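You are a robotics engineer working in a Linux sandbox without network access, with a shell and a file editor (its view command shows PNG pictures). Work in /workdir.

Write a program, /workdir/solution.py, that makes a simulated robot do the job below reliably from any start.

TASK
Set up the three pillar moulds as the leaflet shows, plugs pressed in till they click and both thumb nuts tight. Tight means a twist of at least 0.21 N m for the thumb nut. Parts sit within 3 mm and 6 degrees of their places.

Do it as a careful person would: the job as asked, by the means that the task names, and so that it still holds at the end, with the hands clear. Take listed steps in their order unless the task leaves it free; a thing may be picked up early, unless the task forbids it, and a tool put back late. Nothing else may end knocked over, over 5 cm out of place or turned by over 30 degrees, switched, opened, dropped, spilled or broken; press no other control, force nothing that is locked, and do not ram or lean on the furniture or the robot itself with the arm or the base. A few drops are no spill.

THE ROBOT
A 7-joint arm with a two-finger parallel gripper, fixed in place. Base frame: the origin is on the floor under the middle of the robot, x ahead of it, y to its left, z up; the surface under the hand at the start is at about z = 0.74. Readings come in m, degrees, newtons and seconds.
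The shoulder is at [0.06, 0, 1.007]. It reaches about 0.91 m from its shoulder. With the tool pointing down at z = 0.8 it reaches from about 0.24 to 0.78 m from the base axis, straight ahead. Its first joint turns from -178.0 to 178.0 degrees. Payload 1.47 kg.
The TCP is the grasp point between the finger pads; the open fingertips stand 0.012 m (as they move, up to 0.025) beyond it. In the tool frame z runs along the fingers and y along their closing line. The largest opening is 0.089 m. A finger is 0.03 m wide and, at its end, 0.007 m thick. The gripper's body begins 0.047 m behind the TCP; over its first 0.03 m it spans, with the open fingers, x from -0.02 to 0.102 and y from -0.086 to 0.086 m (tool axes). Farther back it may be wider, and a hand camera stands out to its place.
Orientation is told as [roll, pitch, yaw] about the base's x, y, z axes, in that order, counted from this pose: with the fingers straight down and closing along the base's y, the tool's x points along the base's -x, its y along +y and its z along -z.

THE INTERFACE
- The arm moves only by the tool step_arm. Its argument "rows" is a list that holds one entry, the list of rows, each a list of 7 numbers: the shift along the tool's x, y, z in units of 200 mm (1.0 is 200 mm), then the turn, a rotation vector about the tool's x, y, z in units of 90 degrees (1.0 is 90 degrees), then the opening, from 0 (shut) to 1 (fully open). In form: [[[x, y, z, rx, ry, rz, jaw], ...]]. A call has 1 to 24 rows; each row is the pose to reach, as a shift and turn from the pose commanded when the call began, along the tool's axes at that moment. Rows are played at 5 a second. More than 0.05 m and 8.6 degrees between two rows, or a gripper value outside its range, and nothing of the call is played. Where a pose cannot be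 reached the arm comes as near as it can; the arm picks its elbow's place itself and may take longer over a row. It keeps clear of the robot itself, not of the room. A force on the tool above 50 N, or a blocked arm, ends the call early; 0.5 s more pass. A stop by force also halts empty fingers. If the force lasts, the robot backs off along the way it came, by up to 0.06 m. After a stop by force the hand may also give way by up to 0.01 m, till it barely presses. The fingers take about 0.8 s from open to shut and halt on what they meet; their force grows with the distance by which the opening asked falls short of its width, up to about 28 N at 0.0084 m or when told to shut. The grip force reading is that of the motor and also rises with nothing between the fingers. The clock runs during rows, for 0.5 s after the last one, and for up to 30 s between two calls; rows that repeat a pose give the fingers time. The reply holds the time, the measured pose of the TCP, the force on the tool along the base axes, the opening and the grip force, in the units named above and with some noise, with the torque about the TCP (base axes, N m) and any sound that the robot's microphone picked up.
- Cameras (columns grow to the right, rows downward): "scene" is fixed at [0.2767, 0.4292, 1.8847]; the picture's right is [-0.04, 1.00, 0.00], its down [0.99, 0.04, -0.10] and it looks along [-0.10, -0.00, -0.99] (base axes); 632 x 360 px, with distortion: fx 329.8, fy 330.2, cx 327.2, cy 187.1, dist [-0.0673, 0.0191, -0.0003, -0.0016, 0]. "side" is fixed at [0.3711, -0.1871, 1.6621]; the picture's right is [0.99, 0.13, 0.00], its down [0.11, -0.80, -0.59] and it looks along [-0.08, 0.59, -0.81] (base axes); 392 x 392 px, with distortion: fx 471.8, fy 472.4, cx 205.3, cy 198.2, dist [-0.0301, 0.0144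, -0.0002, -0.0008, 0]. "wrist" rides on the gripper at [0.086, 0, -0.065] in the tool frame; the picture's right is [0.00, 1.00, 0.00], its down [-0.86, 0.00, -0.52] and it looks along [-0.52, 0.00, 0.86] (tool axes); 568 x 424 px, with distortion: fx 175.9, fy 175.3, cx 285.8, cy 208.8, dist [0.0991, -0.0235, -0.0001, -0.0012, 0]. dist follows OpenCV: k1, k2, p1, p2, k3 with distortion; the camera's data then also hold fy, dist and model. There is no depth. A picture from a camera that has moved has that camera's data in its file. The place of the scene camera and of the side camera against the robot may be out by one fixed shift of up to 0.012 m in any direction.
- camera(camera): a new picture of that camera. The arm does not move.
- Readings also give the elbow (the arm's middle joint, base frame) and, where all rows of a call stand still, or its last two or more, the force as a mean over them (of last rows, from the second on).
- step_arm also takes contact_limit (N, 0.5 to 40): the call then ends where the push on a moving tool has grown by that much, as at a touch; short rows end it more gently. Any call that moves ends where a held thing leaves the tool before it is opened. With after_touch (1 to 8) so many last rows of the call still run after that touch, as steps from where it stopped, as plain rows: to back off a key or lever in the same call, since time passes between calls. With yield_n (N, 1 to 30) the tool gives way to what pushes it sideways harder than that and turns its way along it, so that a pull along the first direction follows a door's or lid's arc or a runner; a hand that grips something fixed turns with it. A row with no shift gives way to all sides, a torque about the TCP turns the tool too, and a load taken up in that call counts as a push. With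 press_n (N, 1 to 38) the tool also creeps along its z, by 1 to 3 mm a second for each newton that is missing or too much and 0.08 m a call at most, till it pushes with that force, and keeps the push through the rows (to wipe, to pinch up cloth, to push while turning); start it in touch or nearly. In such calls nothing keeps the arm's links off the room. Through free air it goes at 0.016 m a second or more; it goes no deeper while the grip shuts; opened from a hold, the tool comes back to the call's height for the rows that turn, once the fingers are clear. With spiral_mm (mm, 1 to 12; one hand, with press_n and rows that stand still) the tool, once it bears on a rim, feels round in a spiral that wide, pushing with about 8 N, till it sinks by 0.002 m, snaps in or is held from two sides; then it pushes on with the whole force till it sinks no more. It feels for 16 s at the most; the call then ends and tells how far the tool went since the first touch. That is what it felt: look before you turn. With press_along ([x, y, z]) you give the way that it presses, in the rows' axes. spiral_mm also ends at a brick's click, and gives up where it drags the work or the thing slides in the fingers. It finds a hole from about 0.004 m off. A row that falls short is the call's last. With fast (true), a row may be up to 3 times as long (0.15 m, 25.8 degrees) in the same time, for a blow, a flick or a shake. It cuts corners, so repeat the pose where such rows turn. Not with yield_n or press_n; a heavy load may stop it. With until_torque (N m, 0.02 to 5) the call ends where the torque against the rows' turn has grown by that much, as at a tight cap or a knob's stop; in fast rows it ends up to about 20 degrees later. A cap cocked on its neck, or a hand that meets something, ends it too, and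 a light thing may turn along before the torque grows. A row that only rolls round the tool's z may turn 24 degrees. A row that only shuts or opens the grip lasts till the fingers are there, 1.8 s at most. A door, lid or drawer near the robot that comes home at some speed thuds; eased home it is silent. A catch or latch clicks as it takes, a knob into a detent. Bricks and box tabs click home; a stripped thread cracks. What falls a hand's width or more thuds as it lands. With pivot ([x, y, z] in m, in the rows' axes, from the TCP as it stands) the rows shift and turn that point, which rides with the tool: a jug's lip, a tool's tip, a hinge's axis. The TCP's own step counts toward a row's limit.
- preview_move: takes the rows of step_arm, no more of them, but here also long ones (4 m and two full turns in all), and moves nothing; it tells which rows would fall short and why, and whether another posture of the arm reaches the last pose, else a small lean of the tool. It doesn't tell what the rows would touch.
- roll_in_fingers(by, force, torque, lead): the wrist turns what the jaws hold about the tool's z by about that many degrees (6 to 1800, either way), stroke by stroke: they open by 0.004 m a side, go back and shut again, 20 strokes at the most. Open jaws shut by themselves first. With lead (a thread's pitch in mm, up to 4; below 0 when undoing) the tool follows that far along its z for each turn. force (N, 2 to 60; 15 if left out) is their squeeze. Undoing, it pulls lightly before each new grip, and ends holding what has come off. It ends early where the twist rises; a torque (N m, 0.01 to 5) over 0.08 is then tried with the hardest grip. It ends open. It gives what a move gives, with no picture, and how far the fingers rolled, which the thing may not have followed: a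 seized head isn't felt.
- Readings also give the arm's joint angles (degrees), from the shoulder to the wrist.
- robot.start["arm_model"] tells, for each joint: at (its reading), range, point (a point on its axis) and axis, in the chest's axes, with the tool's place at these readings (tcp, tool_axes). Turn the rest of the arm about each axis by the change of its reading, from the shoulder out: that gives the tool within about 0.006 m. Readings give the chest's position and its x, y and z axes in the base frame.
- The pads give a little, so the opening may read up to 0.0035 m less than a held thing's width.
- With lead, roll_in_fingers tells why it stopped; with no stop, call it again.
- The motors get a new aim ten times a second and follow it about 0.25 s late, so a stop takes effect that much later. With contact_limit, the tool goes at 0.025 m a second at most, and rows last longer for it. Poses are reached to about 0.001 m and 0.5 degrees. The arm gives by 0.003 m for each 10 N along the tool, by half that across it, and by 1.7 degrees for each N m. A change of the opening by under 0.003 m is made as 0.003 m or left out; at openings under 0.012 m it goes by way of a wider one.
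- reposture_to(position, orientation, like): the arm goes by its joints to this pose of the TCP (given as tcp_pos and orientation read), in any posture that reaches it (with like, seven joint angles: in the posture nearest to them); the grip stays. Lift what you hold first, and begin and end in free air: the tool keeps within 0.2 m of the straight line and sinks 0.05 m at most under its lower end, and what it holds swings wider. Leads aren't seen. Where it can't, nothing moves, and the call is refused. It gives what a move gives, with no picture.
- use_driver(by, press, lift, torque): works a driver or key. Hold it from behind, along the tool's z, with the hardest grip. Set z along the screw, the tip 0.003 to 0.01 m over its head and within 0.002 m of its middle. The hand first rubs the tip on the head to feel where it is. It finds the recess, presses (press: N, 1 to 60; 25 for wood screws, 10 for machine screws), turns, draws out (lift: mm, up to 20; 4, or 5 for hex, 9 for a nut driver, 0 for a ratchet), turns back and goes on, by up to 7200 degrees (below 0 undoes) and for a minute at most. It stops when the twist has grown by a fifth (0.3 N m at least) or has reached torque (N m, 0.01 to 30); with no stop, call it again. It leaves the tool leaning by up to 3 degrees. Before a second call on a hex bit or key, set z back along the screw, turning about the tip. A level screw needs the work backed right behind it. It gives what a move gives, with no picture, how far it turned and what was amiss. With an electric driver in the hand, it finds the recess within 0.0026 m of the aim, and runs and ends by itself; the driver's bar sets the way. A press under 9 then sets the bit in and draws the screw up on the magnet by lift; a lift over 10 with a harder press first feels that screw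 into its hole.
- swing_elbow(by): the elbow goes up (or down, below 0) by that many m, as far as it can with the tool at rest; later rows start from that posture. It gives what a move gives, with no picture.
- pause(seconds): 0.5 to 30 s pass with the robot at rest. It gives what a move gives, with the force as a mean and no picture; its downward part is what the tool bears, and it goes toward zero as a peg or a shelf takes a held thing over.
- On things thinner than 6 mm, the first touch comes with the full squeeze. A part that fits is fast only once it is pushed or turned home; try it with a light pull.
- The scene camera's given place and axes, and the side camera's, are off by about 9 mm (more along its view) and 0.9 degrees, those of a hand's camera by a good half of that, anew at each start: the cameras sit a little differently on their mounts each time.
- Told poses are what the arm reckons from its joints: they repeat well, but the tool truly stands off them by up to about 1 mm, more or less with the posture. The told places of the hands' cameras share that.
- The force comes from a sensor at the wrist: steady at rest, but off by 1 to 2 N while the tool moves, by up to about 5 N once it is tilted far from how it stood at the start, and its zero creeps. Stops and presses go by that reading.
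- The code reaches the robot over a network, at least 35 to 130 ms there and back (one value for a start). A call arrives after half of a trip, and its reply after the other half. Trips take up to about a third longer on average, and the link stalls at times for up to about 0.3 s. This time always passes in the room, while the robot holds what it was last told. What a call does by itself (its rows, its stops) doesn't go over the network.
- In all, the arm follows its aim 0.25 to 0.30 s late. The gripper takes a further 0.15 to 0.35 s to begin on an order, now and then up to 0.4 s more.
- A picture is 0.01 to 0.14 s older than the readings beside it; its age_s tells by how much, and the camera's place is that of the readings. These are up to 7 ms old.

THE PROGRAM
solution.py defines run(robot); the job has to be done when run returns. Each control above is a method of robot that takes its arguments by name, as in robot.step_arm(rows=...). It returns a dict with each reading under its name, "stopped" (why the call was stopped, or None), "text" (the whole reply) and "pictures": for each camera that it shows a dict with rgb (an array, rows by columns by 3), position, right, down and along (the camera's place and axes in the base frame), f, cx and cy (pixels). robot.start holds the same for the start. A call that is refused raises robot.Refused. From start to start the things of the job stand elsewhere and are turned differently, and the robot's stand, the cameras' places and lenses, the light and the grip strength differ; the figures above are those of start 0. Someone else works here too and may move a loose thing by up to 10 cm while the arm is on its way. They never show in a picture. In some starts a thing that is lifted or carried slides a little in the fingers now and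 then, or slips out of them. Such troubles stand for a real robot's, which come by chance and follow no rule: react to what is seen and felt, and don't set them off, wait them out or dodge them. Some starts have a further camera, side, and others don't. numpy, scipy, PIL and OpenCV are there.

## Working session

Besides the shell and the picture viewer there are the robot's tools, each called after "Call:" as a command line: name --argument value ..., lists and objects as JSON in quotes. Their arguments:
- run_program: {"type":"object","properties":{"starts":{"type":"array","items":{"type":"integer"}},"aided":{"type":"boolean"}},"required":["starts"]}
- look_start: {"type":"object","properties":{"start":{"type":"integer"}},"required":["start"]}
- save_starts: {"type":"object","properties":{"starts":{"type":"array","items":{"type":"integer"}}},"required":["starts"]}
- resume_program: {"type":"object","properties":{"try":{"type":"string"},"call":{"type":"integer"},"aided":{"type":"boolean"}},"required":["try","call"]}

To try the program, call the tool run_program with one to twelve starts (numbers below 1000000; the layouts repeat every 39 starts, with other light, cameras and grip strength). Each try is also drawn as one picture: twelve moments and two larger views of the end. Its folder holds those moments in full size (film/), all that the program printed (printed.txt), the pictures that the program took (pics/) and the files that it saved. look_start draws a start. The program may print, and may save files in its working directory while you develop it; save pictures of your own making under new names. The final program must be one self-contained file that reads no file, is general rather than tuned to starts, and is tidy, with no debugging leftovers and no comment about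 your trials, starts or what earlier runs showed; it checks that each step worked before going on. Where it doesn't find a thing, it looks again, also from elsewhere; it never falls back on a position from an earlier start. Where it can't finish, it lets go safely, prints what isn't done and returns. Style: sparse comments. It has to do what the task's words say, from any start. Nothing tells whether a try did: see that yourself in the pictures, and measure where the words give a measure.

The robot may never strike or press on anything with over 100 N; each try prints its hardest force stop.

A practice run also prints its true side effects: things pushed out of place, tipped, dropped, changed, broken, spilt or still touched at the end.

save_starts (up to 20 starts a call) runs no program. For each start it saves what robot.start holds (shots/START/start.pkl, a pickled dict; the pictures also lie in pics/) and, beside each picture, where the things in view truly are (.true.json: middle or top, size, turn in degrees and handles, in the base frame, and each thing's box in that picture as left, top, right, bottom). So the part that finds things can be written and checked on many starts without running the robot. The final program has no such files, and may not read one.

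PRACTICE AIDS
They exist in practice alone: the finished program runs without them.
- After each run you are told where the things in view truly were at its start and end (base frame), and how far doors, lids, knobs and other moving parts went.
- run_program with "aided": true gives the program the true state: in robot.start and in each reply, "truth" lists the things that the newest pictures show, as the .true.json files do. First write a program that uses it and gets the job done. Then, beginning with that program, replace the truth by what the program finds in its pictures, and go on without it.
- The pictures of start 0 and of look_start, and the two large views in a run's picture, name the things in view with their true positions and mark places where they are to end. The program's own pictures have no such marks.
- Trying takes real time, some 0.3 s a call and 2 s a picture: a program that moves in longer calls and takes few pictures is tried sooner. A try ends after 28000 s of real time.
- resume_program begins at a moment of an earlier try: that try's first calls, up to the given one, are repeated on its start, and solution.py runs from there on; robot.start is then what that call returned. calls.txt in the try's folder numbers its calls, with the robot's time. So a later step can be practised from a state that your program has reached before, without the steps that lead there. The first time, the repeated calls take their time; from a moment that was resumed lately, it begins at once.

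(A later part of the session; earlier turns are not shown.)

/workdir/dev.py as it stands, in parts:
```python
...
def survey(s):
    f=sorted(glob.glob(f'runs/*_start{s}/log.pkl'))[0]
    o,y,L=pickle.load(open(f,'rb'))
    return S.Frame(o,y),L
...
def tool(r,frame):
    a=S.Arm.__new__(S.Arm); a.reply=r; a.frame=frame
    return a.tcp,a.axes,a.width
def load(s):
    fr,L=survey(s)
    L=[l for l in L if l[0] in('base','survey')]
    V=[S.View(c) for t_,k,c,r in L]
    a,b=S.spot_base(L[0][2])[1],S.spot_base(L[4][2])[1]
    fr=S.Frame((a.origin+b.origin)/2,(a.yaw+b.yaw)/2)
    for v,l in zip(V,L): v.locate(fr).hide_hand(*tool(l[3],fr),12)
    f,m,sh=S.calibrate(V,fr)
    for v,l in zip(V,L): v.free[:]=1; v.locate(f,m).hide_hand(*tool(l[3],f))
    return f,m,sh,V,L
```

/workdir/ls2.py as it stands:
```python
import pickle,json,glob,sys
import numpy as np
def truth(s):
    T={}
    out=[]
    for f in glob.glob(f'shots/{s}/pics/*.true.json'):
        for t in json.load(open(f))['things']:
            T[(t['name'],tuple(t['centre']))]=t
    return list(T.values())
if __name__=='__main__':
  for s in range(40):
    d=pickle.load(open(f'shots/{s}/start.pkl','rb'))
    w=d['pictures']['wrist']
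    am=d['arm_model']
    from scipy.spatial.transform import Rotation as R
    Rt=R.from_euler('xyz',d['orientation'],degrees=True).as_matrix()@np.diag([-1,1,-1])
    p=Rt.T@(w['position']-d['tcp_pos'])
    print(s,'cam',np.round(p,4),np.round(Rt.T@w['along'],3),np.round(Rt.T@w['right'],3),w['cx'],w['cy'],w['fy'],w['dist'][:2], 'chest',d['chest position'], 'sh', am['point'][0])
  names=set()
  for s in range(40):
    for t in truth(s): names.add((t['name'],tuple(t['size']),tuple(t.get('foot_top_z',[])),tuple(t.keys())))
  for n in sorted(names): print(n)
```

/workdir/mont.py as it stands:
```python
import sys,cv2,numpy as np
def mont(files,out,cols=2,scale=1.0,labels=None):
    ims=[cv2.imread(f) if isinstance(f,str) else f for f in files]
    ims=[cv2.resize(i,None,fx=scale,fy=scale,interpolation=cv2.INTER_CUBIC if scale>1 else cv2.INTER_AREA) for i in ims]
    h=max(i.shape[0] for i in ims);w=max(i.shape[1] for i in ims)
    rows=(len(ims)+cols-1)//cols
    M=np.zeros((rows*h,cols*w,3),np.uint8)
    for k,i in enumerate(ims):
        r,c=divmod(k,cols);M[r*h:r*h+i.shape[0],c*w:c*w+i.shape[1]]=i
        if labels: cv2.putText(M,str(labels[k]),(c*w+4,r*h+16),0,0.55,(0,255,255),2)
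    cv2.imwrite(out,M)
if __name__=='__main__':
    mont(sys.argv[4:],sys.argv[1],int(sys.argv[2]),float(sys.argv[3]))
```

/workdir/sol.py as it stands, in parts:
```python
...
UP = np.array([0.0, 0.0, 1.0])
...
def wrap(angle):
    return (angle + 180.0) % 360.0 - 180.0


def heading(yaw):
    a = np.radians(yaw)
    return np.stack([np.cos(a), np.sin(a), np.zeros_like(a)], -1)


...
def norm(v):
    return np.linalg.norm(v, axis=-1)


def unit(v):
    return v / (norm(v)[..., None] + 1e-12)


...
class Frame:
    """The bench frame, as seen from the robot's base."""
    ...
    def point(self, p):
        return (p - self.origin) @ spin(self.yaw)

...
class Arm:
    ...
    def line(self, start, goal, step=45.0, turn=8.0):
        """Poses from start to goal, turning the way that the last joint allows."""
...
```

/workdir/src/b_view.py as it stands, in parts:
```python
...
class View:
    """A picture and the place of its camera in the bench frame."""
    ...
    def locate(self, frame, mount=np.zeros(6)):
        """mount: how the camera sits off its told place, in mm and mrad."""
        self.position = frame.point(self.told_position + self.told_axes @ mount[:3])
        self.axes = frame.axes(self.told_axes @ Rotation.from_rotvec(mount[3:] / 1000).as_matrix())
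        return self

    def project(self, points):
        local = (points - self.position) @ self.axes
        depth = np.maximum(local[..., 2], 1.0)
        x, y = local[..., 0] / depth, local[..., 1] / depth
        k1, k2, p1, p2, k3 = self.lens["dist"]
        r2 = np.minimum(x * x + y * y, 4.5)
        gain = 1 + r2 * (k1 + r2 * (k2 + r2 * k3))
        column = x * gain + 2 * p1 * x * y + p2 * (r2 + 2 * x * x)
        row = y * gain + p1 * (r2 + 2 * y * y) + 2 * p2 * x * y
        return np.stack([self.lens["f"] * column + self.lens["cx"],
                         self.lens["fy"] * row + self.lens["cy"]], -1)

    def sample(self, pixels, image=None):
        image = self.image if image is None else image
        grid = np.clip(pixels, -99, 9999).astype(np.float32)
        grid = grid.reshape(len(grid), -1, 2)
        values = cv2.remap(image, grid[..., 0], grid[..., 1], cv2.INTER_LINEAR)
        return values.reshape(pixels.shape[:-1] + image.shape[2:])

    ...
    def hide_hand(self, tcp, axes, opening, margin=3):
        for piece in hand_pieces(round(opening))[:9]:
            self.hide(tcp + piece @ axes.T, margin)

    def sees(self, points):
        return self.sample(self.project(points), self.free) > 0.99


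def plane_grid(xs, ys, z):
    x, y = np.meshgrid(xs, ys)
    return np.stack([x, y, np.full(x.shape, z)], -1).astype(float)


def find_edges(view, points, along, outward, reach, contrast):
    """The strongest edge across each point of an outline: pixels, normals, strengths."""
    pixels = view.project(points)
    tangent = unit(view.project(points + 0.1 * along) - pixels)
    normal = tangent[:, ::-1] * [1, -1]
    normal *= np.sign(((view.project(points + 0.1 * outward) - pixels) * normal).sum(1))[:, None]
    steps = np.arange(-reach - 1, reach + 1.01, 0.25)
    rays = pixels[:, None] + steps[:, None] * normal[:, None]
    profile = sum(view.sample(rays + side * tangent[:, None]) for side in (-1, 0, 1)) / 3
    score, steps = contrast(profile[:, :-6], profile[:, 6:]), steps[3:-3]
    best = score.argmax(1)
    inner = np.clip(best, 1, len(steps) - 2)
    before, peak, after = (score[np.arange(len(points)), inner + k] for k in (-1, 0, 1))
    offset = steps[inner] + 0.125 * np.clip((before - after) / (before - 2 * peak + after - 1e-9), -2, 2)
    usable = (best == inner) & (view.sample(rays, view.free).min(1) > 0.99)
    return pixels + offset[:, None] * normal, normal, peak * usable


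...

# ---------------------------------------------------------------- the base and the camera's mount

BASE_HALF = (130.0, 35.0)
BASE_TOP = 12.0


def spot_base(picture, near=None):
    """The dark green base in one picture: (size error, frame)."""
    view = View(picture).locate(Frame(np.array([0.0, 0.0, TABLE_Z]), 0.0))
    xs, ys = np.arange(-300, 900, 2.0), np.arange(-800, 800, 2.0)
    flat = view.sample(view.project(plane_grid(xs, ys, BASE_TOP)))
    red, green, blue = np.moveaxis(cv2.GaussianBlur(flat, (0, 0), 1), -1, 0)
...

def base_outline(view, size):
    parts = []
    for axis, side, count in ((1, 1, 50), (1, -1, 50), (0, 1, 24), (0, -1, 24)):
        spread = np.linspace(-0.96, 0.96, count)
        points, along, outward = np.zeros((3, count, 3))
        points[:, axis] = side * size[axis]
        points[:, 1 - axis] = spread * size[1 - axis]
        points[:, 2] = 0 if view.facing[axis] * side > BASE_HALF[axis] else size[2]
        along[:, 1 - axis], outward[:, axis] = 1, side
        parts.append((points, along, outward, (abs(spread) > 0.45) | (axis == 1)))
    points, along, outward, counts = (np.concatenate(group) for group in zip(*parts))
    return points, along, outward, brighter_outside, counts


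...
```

View /workdir/v/a.png

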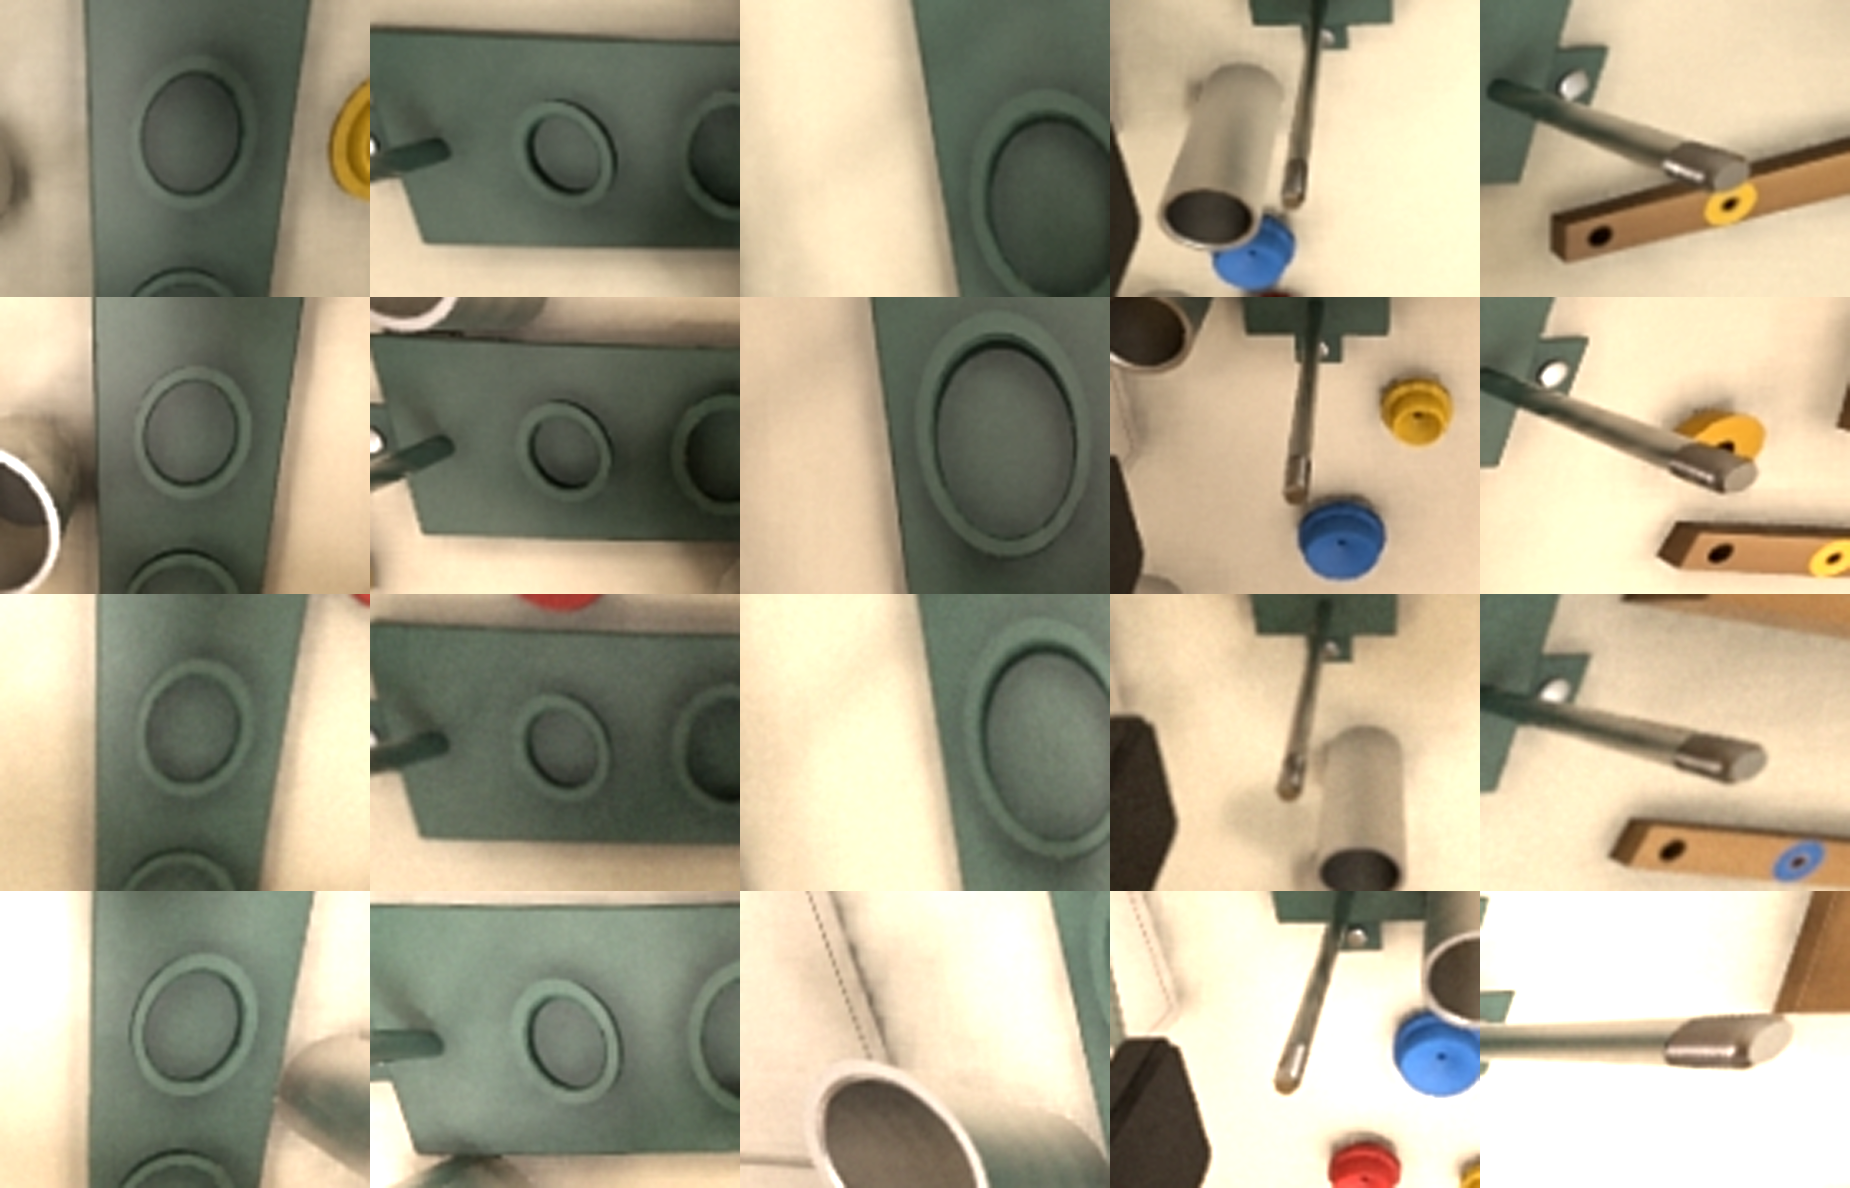

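```bash
cd /workdir && python3 - <<'EOF'
s=open('src/b_view.py').read()
i=s.index('def find_edges'); j=s.index('# ---------------------------------------------------------------- the base and')
s=s[:i]+'''# An outline is an array of rows: point, tangent, outward direction, and whether the row counts.

def circle(centre, radius, count=32):
    outward = heading(np.arange(count) * 360.0 / count)
    return np.column_stack([centre + radius * outward, np.cross(UP, outward), outward, np.ones(count)])


def segment(a, b, outward, count):
    a, b = np.array(a, float), np.array(b, float)
    return np.column_stack([np.linspace(a, b, count), np.tile([*unit(b - a), *outward, 1], (count, 1))])


def flanks(view, low, high, radius, count):
    """The two sides of a rod, as the camera sees them."""
    axis = unit(high - low)
    towards = np.cross(axis, np.cross(view.position - low, axis))
    lean = min(radius / norm(towards), 1.0)
    sides = [lean * unit(towards) + side * np.sqrt(1 - lean ** 2) * unit(np.cross(axis, towards))
             for side in (-1, 1)]
    return np.vstack([segment(low + radius * out, high + radius * out, out, count) for out in sides])


def facing(view, outline, low=-1.0, high=1.0):
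    """Keeps the part of an outline whose outward direction faces the camera by so much."""
    cosine = (unit(view.position - outline[:, :3]) * outline[:, 6:9]).sum(1)
    outline[:, 9] *= (cosine >= low) & (cosine <= high)
    return outline


def darkness(rgb):
    return -rgb.mean(-1) / 4


def find_edges(view, outline, reach, inside):
    """Where inside(colour) drops most across each point of an outline: pixels, normals, drops."""
    points, along, outward = outline[:, :3], outline[:, 3:6], outline[:, 6:9]
    pixels = view.project(points)
    tangent = unit(view.project(points + 0.1 * along) - pixels)
    normal = tangent[:, ::-1] * [1, -1]
    normal *= np.sign(((view.project(points + 0.1 * outward) - pixels) * normal).sum(1))[:, None]
    steps = np.arange(-reach - 1, reach + 1.01, 0.25)
    rays = pixels[:, None] + steps[:, None] * normal[:, None]
    profile = inside(sum(view.sample(rays + side * tangent[:, None]) for side in (-0.7, 0, 0.7)) / 3)
    drop, steps = profile[:, :-6] - profile[:, 6:], steps[3:-3]
    best = drop.argmax(1)
    inner = np.clip(best, 1, len(steps) - 2)
    before, peak, after = (drop[np.arange(len(points)), inner + k] for k in (-1, 0, 1))
    offset = steps[inner] + 0.125 * np.clip((before - after) / (before - 2 * peak + after - 1e-9), -2, 2)
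    usable = (outline[:, 9] > 0) & (view.sample(rays, view.free).min(1) > 0.99)
    return pixels + offset[:, None] * normal, normal, np.where(usable, peak * (best == inner), np.nan)


def fit_outline(views, start, outline, reaches, inside=darkness, hold=0.01):
    """Fits the values so that outline(values, view) lies on edges in all the views.

    hold ties them to the start. Returns them and the share of the outline that lies on edges.
    """
    values = np.array(start, float)
    hold = hold * np.ones(len(values))
    for reach in reaches:
        edges = [find_edges(view, outline(values, view), reach, inside) for view in views]

        def misfit(trial):
            return np.concatenate([((view.project(outline(trial, view)[:, :3]) - pixels) * normal).sum(1)[drop > 1]
                                   for view, (pixels, normal, drop) in zip(views, edges)])

        error = misfit(values)
        slope = np.stack([(misfit(values + step) - error) / 0.02 for step in 0.02 * np.eye(len(values))], 1)
        change = np.zeros(len(values))
        for _ in range(8):
            weighted = slope.T / (1 + ((error + slope @ change) / max(0.3, reach / 6)) ** 2)
            change = -np.linalg.solve(weighted @ slope + np.diag(hold ** 2),
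                                      weighted @ error + hold ** 2 * (values - start))
        values = values + change
    fit_outline.error = misfit(values)
    seen = sum(np.isfinite(drop).sum() for _, _, drop in edges)
    return values, (abs(misfit(values)) < 0.8).sum() / max(seen, 12)


'''+s[j:]
i=s.index('def base_outline')
s=s[:i]+'''def base_outline(view, g=None):
    global SOCKET_X,SOCKET_BORE,SOCKET_TOP,POST_X,POST_TOP,POST_RADIUS,BASE_HALF,BASE_TOP
    if g is not None:
        SOCKET_X,SOCKET_BORE,SOCKET_TOP,POST_X,POST_TOP,POST_RADIUS,BASE_HALF,BASE_TOP=g[:3],g[3:6],g[6],g[7:9],g[9],g[10],g[11:13],g[13]
    x, y = BASE_HALF
    parts = []
    for side in (-1, 1):
        z = 0 if view.roughly[1] * side > y else BASE_TOP
        parts.append(segment([4 - x, side * y, z], [x - 4, side * y, z], [0, side, 0], 40))
        z = 0 if view.roughly[0] * side > x else BASE_TOP
        for half in (-1, 1):
            parts.append(segment([side * x, half * 16, z], [side * x, half * (y - 2), z], [side, 0, 0], 6))
    for x, radius in zip(SOCKET_X, SOCKET_BORE):
        parts.append(facing(view, circle([x, 0, SOCKET_TOP], radius), high=-0.1))
    for x in POST_X:
        top = np.array([x, 0, POST_TOP])
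        if norm((view.position - top)[:2]) > 0:
            post = np.vstack([flanks(view, top - 50 * UP, top - 2 * UP, POST_RADIUS, 8),
                              facing(view, circle(top, POST_RADIUS, 24), high=-0.2)])
            post[:, 9] *= norm((view.position - top)[:2]) > 50
            parts.append(post)
    return np.vstack(parts)


def calibrate(views, frame, geo=False):
    """The base's frame and the hand camera's mount, from views of the base."""
    def framed(values):
        return Frame(frame.origin + [values[6], values[7], 0], frame.yaw + values[8] / 10)

    def outline(values, view):
        return base_outline(view.locate(framed(values), values[:6]), values[9:] if len(values)>9 else None)

    for view in views:
        view.roughly = view.locate(frame).position
    values, share = fit_outline(views, np.zeros(9), outline, (20, 14, 9, 6, 4, 3, 2, 2))
    if geo:
        values, share = fit_outline(views, [*values,*SOCKET_X,*SOCKET_BORE,SOCKET_TOP,*POST_X,POST_TOP,POST_RADIUS,*BASE_HALF,BASE_TOP], outline, (2,2,2))
        print(values[9:])
    return framed(values), values[:6], share

'''
s=s.replace("BASE_TOP = 12.0\n","BASE_TOP = 12.0\nSOCKET_X = (-66.0, -5.0, 62.0)\nSOCKET_BORE = (12.4, 16.4, 20.4)\nSOCKET_TOP = 19.0\nPOST_X = (-112.0, 112.0)\nPOST_TOP = 128.0\nPOST_RADIUS = 4.0\n")
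open('src/b_view.py','w').write(s)
EOF
sed -i 's/def load(s):/def load(s,geo=False):/; s/S.calibrate(V,fr)/S.calibrate(V,fr,geo)/' dev.py
cat > t1.py <<'EOF'
from dev import *
for geo in (False,True):
  for s in (0,17,19,22,35,36):
    t=time.time(); f,m,sh,V,L=load(s,geo)
    print(s,f.origin,round(f.yaw,2),m,round(sh,2),np.median(abs(S.fit_outline.error)).round(3),round(time.time()-t,1))
    if geo: continue
    out=[]
    for v in V[:5]+V[6:11]:
        out.append(S.fit_outline([v],[0,0],lambda x,v:S.base_outline(v)+np.r_[x,[0]*8],(3,2))[0])
    print(np.array(out).T)
EOF
python3 t1.py 2>&1 | grep -v Warn
```

```text
0 [245.95 439.53 740.  ] -45.02 [-0.25  1.67  3.38 -1.97 -3.27  5.58] 0.47 0.171 1.9
[[-11.87  -3.1   -1.85  -4.85  -0.75  -0.     3.06  -2.47  -4.63  -5.89]
 [  0.06  -0.01  -0.09  -0.02   0.08  -0.28  -0.1   -0.03   0.21  -0.11]]
17 [ 585.63 -149.5   740.  ] -89.86 [-5.8  -5.53 -1.15 -2.22 -8.4  -1.5 ] 0.87 0.22 1.8
[[ 0.33  0.11 -0.06 -0.27  0.13  0.29 -0.25 -0.37 -0.62 -0.78]
 [-0.1   0.01 -0.11 -0.04 -0.27  0.17  0.15  0.19  0.13 -0.02]]
19 [307.86 378.57 740.  ] -44.94 [1.21 0.72 4.66 1.27 2.24 6.52] 0.88 0.219 1.8
[[ 0.53 -0.39 -0.06 -0.41  0.02  1.03  0.1  -0.03  0.14 -0.21]
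 [-0.29  0.1   0.04 -0.03  0.01 -0.25 -0.07  0.16 -0.02  0.  ]]
22 [343.58 413.83 740.  ] -45.0 [-3.13 -0.66 -0.69 -1.66  0.12  9.01] 0.84 0.288 2.2
[[ 1.06  0.06  0.4  -0.22 -1.06  0.98  0.02  0.08 -0.48 -0.5 ]
 [-0.22 -0.01  0.05  0.01 -0.16  0.57  0.13 -0.17 -0.01 -0.09]]
35 [586.01 100.99 740.  ] -89.91 [ -3.71   2.48  -4.06 -11.83   4.29  -5.59] 0.8 0.237 1.6
[[ 1.29  0.1   0.36 -0.1  -0.82  1.9   1.19 -0.08 -0.7  -0.11]
 [-0.22  0.01 -0.18 -0.1   0.02 -0.08  0.38  0.25  0.31  0.05]]
36 [272.66 343.42 740.  ] -45.03 [-1.69  3.    7.1  -3.13 -1.26  5.99] 0.87 0.275 1.8
[[-0.19 -0.32  0.34  0.22  0.45  0.78  0.21  0.21 -0.35 -0.4 ]
 [-0.02  0.27  0.18  0.06 -0.03 -0.01 -0.29 -0.28 -0.01 -0.09]]
[ -77.56  -16.65   50.     13.21   17.61   21.52   16.5  -120.46  104.75  121.02    3.66  127.19   35.1    10.05]
0 [245.59 440.01 740.  ] -45.02 [-0.45  0.05  3.94 -5.42 -2.66  5.89] 0.67 0.166 2.6
[ -76.43  -15.76   51.12   12.89   17.11   21.24   19.39 -123.4   103.49  124.47    3.68  128.68   35.25    9.95]
17 [ 585.65 -159.71  740.  ] -89.89 [-5.7  -5.89 -1.57 -3.36 -8.84 -1.87] 0.78 0.151 3.6
[ -77.17  -16.15   50.58   13.45   17.29   21.43   17.66 -123.49  101.13  127.97    3.69  128.81   35.3     9.83]
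19 [315.76 370.75 740.  ] -44.96 [1.22 0.73 4.73 2.16 2.14 6.69] 0.83 0.148 2.9
[ -78.4   -17.41   49.24   13.4    17.29   21.46   17.97 -124.51   99.62  128.43    3.48  128.97   35.51    9.21]
22 [352.37 405.06 740.  ] -45.07 [-3.34 -0.53 -0.8  -0.35  0.7   9.25] 0.8 0.161 2.7
[ -75.6   -14.75   52.15   13.31   17.42   21.36   20.2  -122.46  102.6   130.2     3.4   129.29   35.11   12.96]
35 [586.01  90.97 740.  ] -89.93 [-3.68  3.67 -5.64 -9.87  4.05 -5.07] 0.78 0.16 2.6
[ -75.    -14.23   52.69   13.36   17.46   21.53   14.65 -120.74  103.02  125.67    3.56  129.51   34.89    8.82]
36 [279.03 336.94 740.  ] -45.03 [-2.04  1.31  9.86 -4.64  0.    5.57] 0.82 0.149 2.7
```

```bash
cd /workdir && python3 - <<'EOF'
s=open('src/b_view.py').read()
s=s.replace("def base_outline(view, g=None):","def base_outline(view, g=None, fine=True):")
s=s.replace("    for x, radius in zip(SOCKET_X","    if not fine:\n        return np.vstack(parts)\n    for x, radius in zip(SOCKET_X")
s=s.replace("values[9:] if len(values)>9 else None)","values[9:] if len(values)>9 else None, fine)")
s=s.replace("""    values, share = fit_outline(views, np.zeros(9), outline, (20, 14, 9, 6, 4, 3, 2, 2))
""","""    fine = False
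    values, share = fit_outline(views, np.zeros(9), outline, (20, 14, 9, 6, 4))
    fine = True
    values, share = fit_outline(views, values, outline, (3, 2, 2))
""")
s=s.replace("outline, (2,2,2))","outline, (2,2,2), hold=np.r_[[.01]*16,30,30,[.01]*5])")
s=s.replace("(12.4, 16.4, 20.4)","(13.2, 17.2, 21.2)")
open('src/b_view.py','w').write(s)
EOF
cat > t1.py <<'EOF'
from dev import *
for s in (0,17,19,22,35,36):
    t=time.time(); f,m,sh,V,L=load(s)
    print(s,f.origin,round(f.yaw,2),m,round(sh,2),np.median(abs(S.fit_outline.error)).round(3),round(time.time()-t,1))
    l0=dict(V[0].lens)
    def ol(x,v):
        v.lens=dict(v.lens,f=l0['f']*(1+x[9]/1000),fy=l0['fy']*(1+x[9]/1000),cx=l0['cx']+x[10],cy=l0['cy']+x[11],dist=np.array(l0['dist'])+[x[12]/1000,0,0,0,0])
        return S.base_outline(v.locate(S.Frame(f.origin+[x[6],x[7],0],f.yaw+x[8]/10),x[:6]))
    # lens changes must also act on the projection of the outline
    x,sh=S.fit_outline(V,[*m,0,0,0,0,0,0,0],ol,(3,2,2))
    print('   lens',x,round(sh,2),np.median(abs(S.fit_outline.error)).round(3))
    print(l0['f'],l0['fy'],l0['cx'],l0['cy'],l0['dist'])
EOF
python3 t1.py 2>&1 | grep -v Warn
```

```text
0 [237.   448.62 740.  ] -44.99 [-0.38  0.45  2.06 -5.57 -2.99  5.73] 0.9 0.17 1.1
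   lens [-0.43  0.4   2.21 -2.78 -5.46  5.49 -0.04 -0.02 -0.06  2.57 -0.54 -0.52 -0.89] 0.9 0.152
175.9 175.3 285.8 208.8 [ 0.1  -0.02 -0.   -0.    0.  ]
17 [ 585.6  -149.18  740.  ] -89.89 [-5.66 -4.84 -1.79 -0.61 -8.86 -1.68] 0.89 0.157 1.0
   lens [-5.94 -5.   -2.28 -0.26 -9.12 -1.53 -0.01 -0.    0.12  2.89 -0.25 -0.16 -0.92] 0.9 0.144
175.9 175.3 285.8 208.8 [ 0.1  -0.02 -0.   -0.    0.  ]
19 [307.76 378.67 740.  ] -44.95 [1.39 1.11 4.21 2.06 1.53 6.49] 0.91 0.167 1.5
   lens [ 1.01  0.8   5.56  4.93  0.5   6.48 -0.   -0.03 -0.   -3.85 -0.5  -0.71 -1.  ] 0.91 0.151
175.9 175.3 285.8 208.8 [ 0.1  -0.02 -0.   -0.    0.  ]
22 [343.52 413.85 740.  ] -44.99 [-3.14 -0.01 -1.35  0.05  0.1   8.89] 0.87 0.202 1.0
   lens [-3.4  -0.11 -1.36  2.73 -1.01  9.07  0.   -0.02 -0.06  2.08 -0.41 -0.55 -1.77] 0.87 0.205
175.9 175.3 285.8 208.8 [ 0.1  -0.02 -0.   -0.    0.  ]
35 [586.04 100.84 740.  ] -89.9 [ -3.75   2.81  -4.57 -10.95   4.38  -5.52] 0.86 0.184 1.5
   lens [-3.87  2.53 -4.18 -6.69  2.57 -5.68 -0.04  0.01 -0.13  2.68 -0.48 -0.94 -2.49] 0.88 0.175
175.9 175.3 285.8 208.8 [ 0.1  -0.02 -0.   -0.    0.  ]
36 [272.58 343.36 740.  ] -45.06 [-1.75  3.41  6.78 -2.85 -1.22  6.17] 0.91 0.223 1.0
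   lens [-2.4   3.47  7.65 -2.93 -1.11  6.2  -0.    0.02 -0.12 -3.66 -0.46  0.07 -0.67] 0.88 0.189
175.9 175.3 285.8 208.8 [ 0.1  -0.02 -0.   -0.    0.  ]
```

```bash
cd /workdir && sed -i 's/self.lens\["cx"\],/self.lens["cx"] - 0.5,/; s/self.lens\["cy"\]\], -1)/self.lens["cy"] - 0.5], -1)/' src/b_view.py && python3 -c "
from ls2 import *
for t in truth(19): print({k:v for k,v in t.items() if k!='box'})
" | cut -c1-260 && cat >> dev.py <<'EOF'
def true_parts(s,f):
    out={}
    for t in truth(s%39):
        n=t['name']; p=f.point(np.array(t['centre'])*1000); y=S.wrap(t['yaw']-f.yaw)
        if 'plug' in n: k='plug%d'%int(np.argmin(abs(np.array([38,46,54])-1000*max(t['size'][:2]))))
        elif 'tube' in n: k='tube%d'%['slim','medium','wide'].index(n.split()[0])
        elif n in('thumb nut','wick pin','wick bar','pin block'): k=n.split()[1]
        elif n=='mould leaflet': k='leaflet'
        else: continue
        out.setdefault(k,[]).append((p,y))
    return out
import functools
def cached(s):
    fn=f'cache/{s}.pkl'
    if not os.path.exists(fn):
        f,m,sh,V,L=load(s); os.makedirs('cache',exist_ok=True); pickle.dump((f.origin,f.yaw,m),open(fn,'wb'))
    o,y,m=pickle.load(open(fn,'rb')); f=S.Frame(o,y)
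    L=[l for l in survey(s)[1] if l[0] in('base','survey')]
    V=[S.View(l[2]).locate(f,m) for l in L]
    for v,l in zip(V,L): v.hide_hand(*tool(l[3],f))
    return f,m,V,L
EOF
cat > t1.py <<'EOF'
from dev import *
import matplotlib; matplotlib.use('Agg'); import matplotlib.pyplot as plt
fig,ax=plt.subplots(1,2,figsize=(17,8))
D={}
for s in (0,17,19,22,35,36):
    f,m,V,L=cached(s); T=true_parts(s,f)
    G=S.plane_grid(np.arange(-470,470,8.),np.arange(-105,195,8.),0)
    for v in V[2:3]+V[5:]:
        w=np.percentile(v.sample(v.project(G))[v.sees(G)],65,axis=0)
        def add(k,P):
            ok=v.sees(P)&(S.norm((P-v.position)[:,:2])<260); D.setdefault(k,[]).append((v.sample(v.project(P))/w)[ok])
        for k,l in T.items():
            for p,y in l:
                if 'plug' in k: add(k,S.circle([*p[:2],24],10,8)[:,:3]); add(k,S.circle([*p[:2],12],16+4*int(k[-1]),8)[:,:3])
                if k=='nut': add(k,S.circle([*p[:2],14],9,12)[:,:3])
                if k=='bar':
                    add(k,np.array([[*p[:2],14]+S.heading(y)*d for d in (-90,-40,30,90)]))
                    for j,d in enumerate((-66,-5,62)): add('ring%d'%j,S.circle([*p[:2],14]+S.heading(y)*d,5.5,6)[:,:3])
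                if k=='pin': add(k,S.circle([*p[:2],120],2,4)[:,:3])
        add('wood',S.circle([530,50,0],30,12)[:,:3]); add('wall',S.segment([-480,205,30],[-300,205,30],S.UP,8)[:,:3]); add('green',S.circle([-530,50,0],30,8)[:,:3])
for (k,l),c in zip(sorted(D.items()),plt.cm.tab20(np.arange(20))):
    a=np.vstack(l); sm=a.sum(1)
    ax[0].scatter((a[:,0]-a[:,1])/sm,(a[:,1]-a[:,2])/sm,s=5,color=c,label=k); ax[1].scatter((a[:,1]-a[:,2])/sm,sm/3,s=5,color=c)
    print(k,np.median(a,0))
ax[0].legend(markerscale=4); ax[0].grid(); ax[1].grid(); plt.tight_layout(); plt.savefig('v/a.png',dpi=90)
EOF
rm -rf cache; python3 t1.py 2>&1 | grep -v Warn
```

```text
{'name': 'slim mould tube', 'centre': [0.134, 0.423, 0.78], 'size': [0.036, 0.036, 0.08], 'yaw': 61.0, 'tilt': 0, 'foot_top_z': [0.74, 0.82]}
{'name': 'wick pin', 'centre': [0.461, 0.255, 0.806], 'size': [0.015, 0.015, 0.116], 'yaw': 138.0, 'tilt': 1, 'foot_top_z': [0.748, 0.865]}
{'name': 'medium mould tube', 'centre': [0.065, 0.662, 0.78], 'size': [0.044, 0.044, 0.08], 'yaw': 26.0, 'tilt': 0, 'foot_top_z': [0.74, 0.82]}
{'name': 'wick pin', 'centre': [0.49, 0.228, 0.806], 'size': [0.015, 0.015, 0.116], 'yaw': 138.0, 'tilt': 1, 'foot_top_z': [0.748, 0.865]}
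{'name': 'wide mould tube', 'centre': [0.132, 0.58, 0.78], 'size': [0.052, 0.052, 0.08], 'yaw': 153.0, 'tilt': 0, 'foot_top_z': [0.74, 0.82]}
{'name': 'wick pin', 'centre': [0.52, 0.201, 0.806], 'size': [0.015, 0.015, 0.116], 'yaw': 138.0, 'tilt': 1, 'foot_top_z': [0.748, 0.865]}
{'name': 'wick bar', 'centre': [0.495, 0.094, 0.747], 'size': [0.25, 0.018, 0.014], 'yaw': -45.0, 'tilt': 0, 'foot_top_z': [0.74, 0.754]}
{'name': 'mould plug', 'centre': [0.007, 0.595, 0.752], 'size': [0.038, 0.038, 0.025], 'yaw': -129.0, 'tilt': 0, 'foot_top_z': [0.74, 0.765]}
{'name': 'mould plug', 'centre': [-0.035, 0.678, 0.752], 'size': [0.046, 0.046, 0.025], 'yaw': -90.0, 'tilt': 0, 'foot_top_z': [0.74, 0.765]}
{'name': 'mould plug', 'centre': [0.25, 0.34, 0.752], 'size': [0.054, 0.054, 0.025], 'yaw': -138.0, 'tilt': 0, 'foot_top_z': [0.74, 0.765]}
{'name': 'thumb nut', 'centre': [0.579, 0.263, 0.747], 'size': [0.028, 0.028, 0.015], 'yaw': 178.0, 'tilt': 0, 'foot_top_z': [0.74, 0.755]}
{'name': 'thumb nut', 'centre': [0.346, 0.194, 0.747], 'size': [0.028, 0.028, 0.015], 'yaw': 5.0, 'tilt': 0, 'foot_top_z': [0.74, 0.755]}
{'name': 'mould leaflet', 'centre': [0.351, 0.524, 0.89], 'size': [0.42, 0.095, 0.3], 'yaw': -51.0, 'tilt': 0, 'foot_top_z': [0.74, 1.04]}
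{'name': 'pin block', 'centre': [0.491, 0.229, 0.76], 'size': [0.13, 0.05, 0.04], 'yaw': -42.0, 'tilt': 0, 'foot_top_z': [0.74, 0.78]}
Traceback (most recent call last):
  File "/workdir/t1.py", line 2, in <module>
    import matplotlib; matplotlib.use('Agg'); import matplotlib.pyplot as plt
    ^^^^^^^^^^^^^^^^^
ModuleNotFoundError: No module named 'matplotlib'
```

```bash
cd /workdir && cat >> dev.py <<'EOF'
COL=[(0,200,255),(0,0,255),(255,80,0),(0,90,160),(0,160,0),(255,0,255),(0,0,0),(160,160,0),(120,120,255),(255,180,120),(120,120,120),(0,255,0),(128,0,128)]
def scatter(D,fx,xr,yr,size=800):
    im=np.full((size,size,3),255,np.uint8)
    px=lambda x,y:(int((x-xr[0])/(xr[1]-xr[0])*size),int(size-(y-yr[0])/(yr[1]-yr[0])*size))
    for r,ax in ((xr,0),(yr,1)):
        st=10**np.floor(np.log10((r[1]-r[0])/3))
        for g in np.arange(np.ceil(r[0]/st)*st,r[1],st):
            a,b=(px(g,yr[0]),px(g,yr[1])) if ax==0 else (px(xr[0],g),px(xr[1],g))
            cv2.line(im,a,b,(220,220,220)); cv2.putText(im,'%.2g'%(g if abs(g)>1e-9 else 0),(a[0]+2,a[1]-3),0,.4,(0,0,0))
    for i,(k,a) in enumerate(D.items()):
        for x,y in zip(*fx(a)): cv2.circle(im,px(x,y),1,COL[i%13],-1)
        cv2.putText(im,k,(size-80,20+16*i),0,.55,COL[i%13],2)
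    return im
EOF
python3 - <<'EOF'
s=open('/workdir/t1.py').read()
s=s.replace("import matplotlib; matplotlib.use('Agg'); import matplotlib.pyplot as plt\nfig,ax=plt.subplots(1,2,figsize=(17,8))\n","")
s=s[:s.index('for (k,l),c')]+'''
D={k:np.vstack(D[k]) for k in ['plug0','plug1','plug2','nut','green','bar','pin','ring0','ring1','ring2','wood','wall']}
for k,a in D.items(): print(k,np.median(a,0))
cv2.imwrite('v/a.png',np.hstack([scatter(D,lambda a:((a[:,0]-a[:,1])/a.sum(1),(a[:,1]-a[:,2])/a.sum(1)),(-.3,.7),(-.35,.5)),scatter(D,lambda a:((a[:,1]-a[:,2])/a.sum(1),a.mean(1)),(-.35,.5),(0,1.2))]))
'''
open('/workdir/t1.py','w').write(s)
EOF
python3 t1.py 2>&1 | grep -v Warn
```

```text
plug0 [0.84 0.68 0.22]
plug1 [0.82 0.31 0.3 ]
plug2 [0.26 0.45 0.81]
nut [0.68 0.5  0.15]
green [0.77 0.86 0.79]
bar [0.83 0.69 0.56]
pin [0.34 0.35 0.38]
ring0 [1.03 0.92 0.49]
ring1 [0.89 0.47 0.42]
ring2 [0.49 0.59 0.87]
wood [0.99 0.85 0.66]
wall [0.77 0.67 0.47]
```

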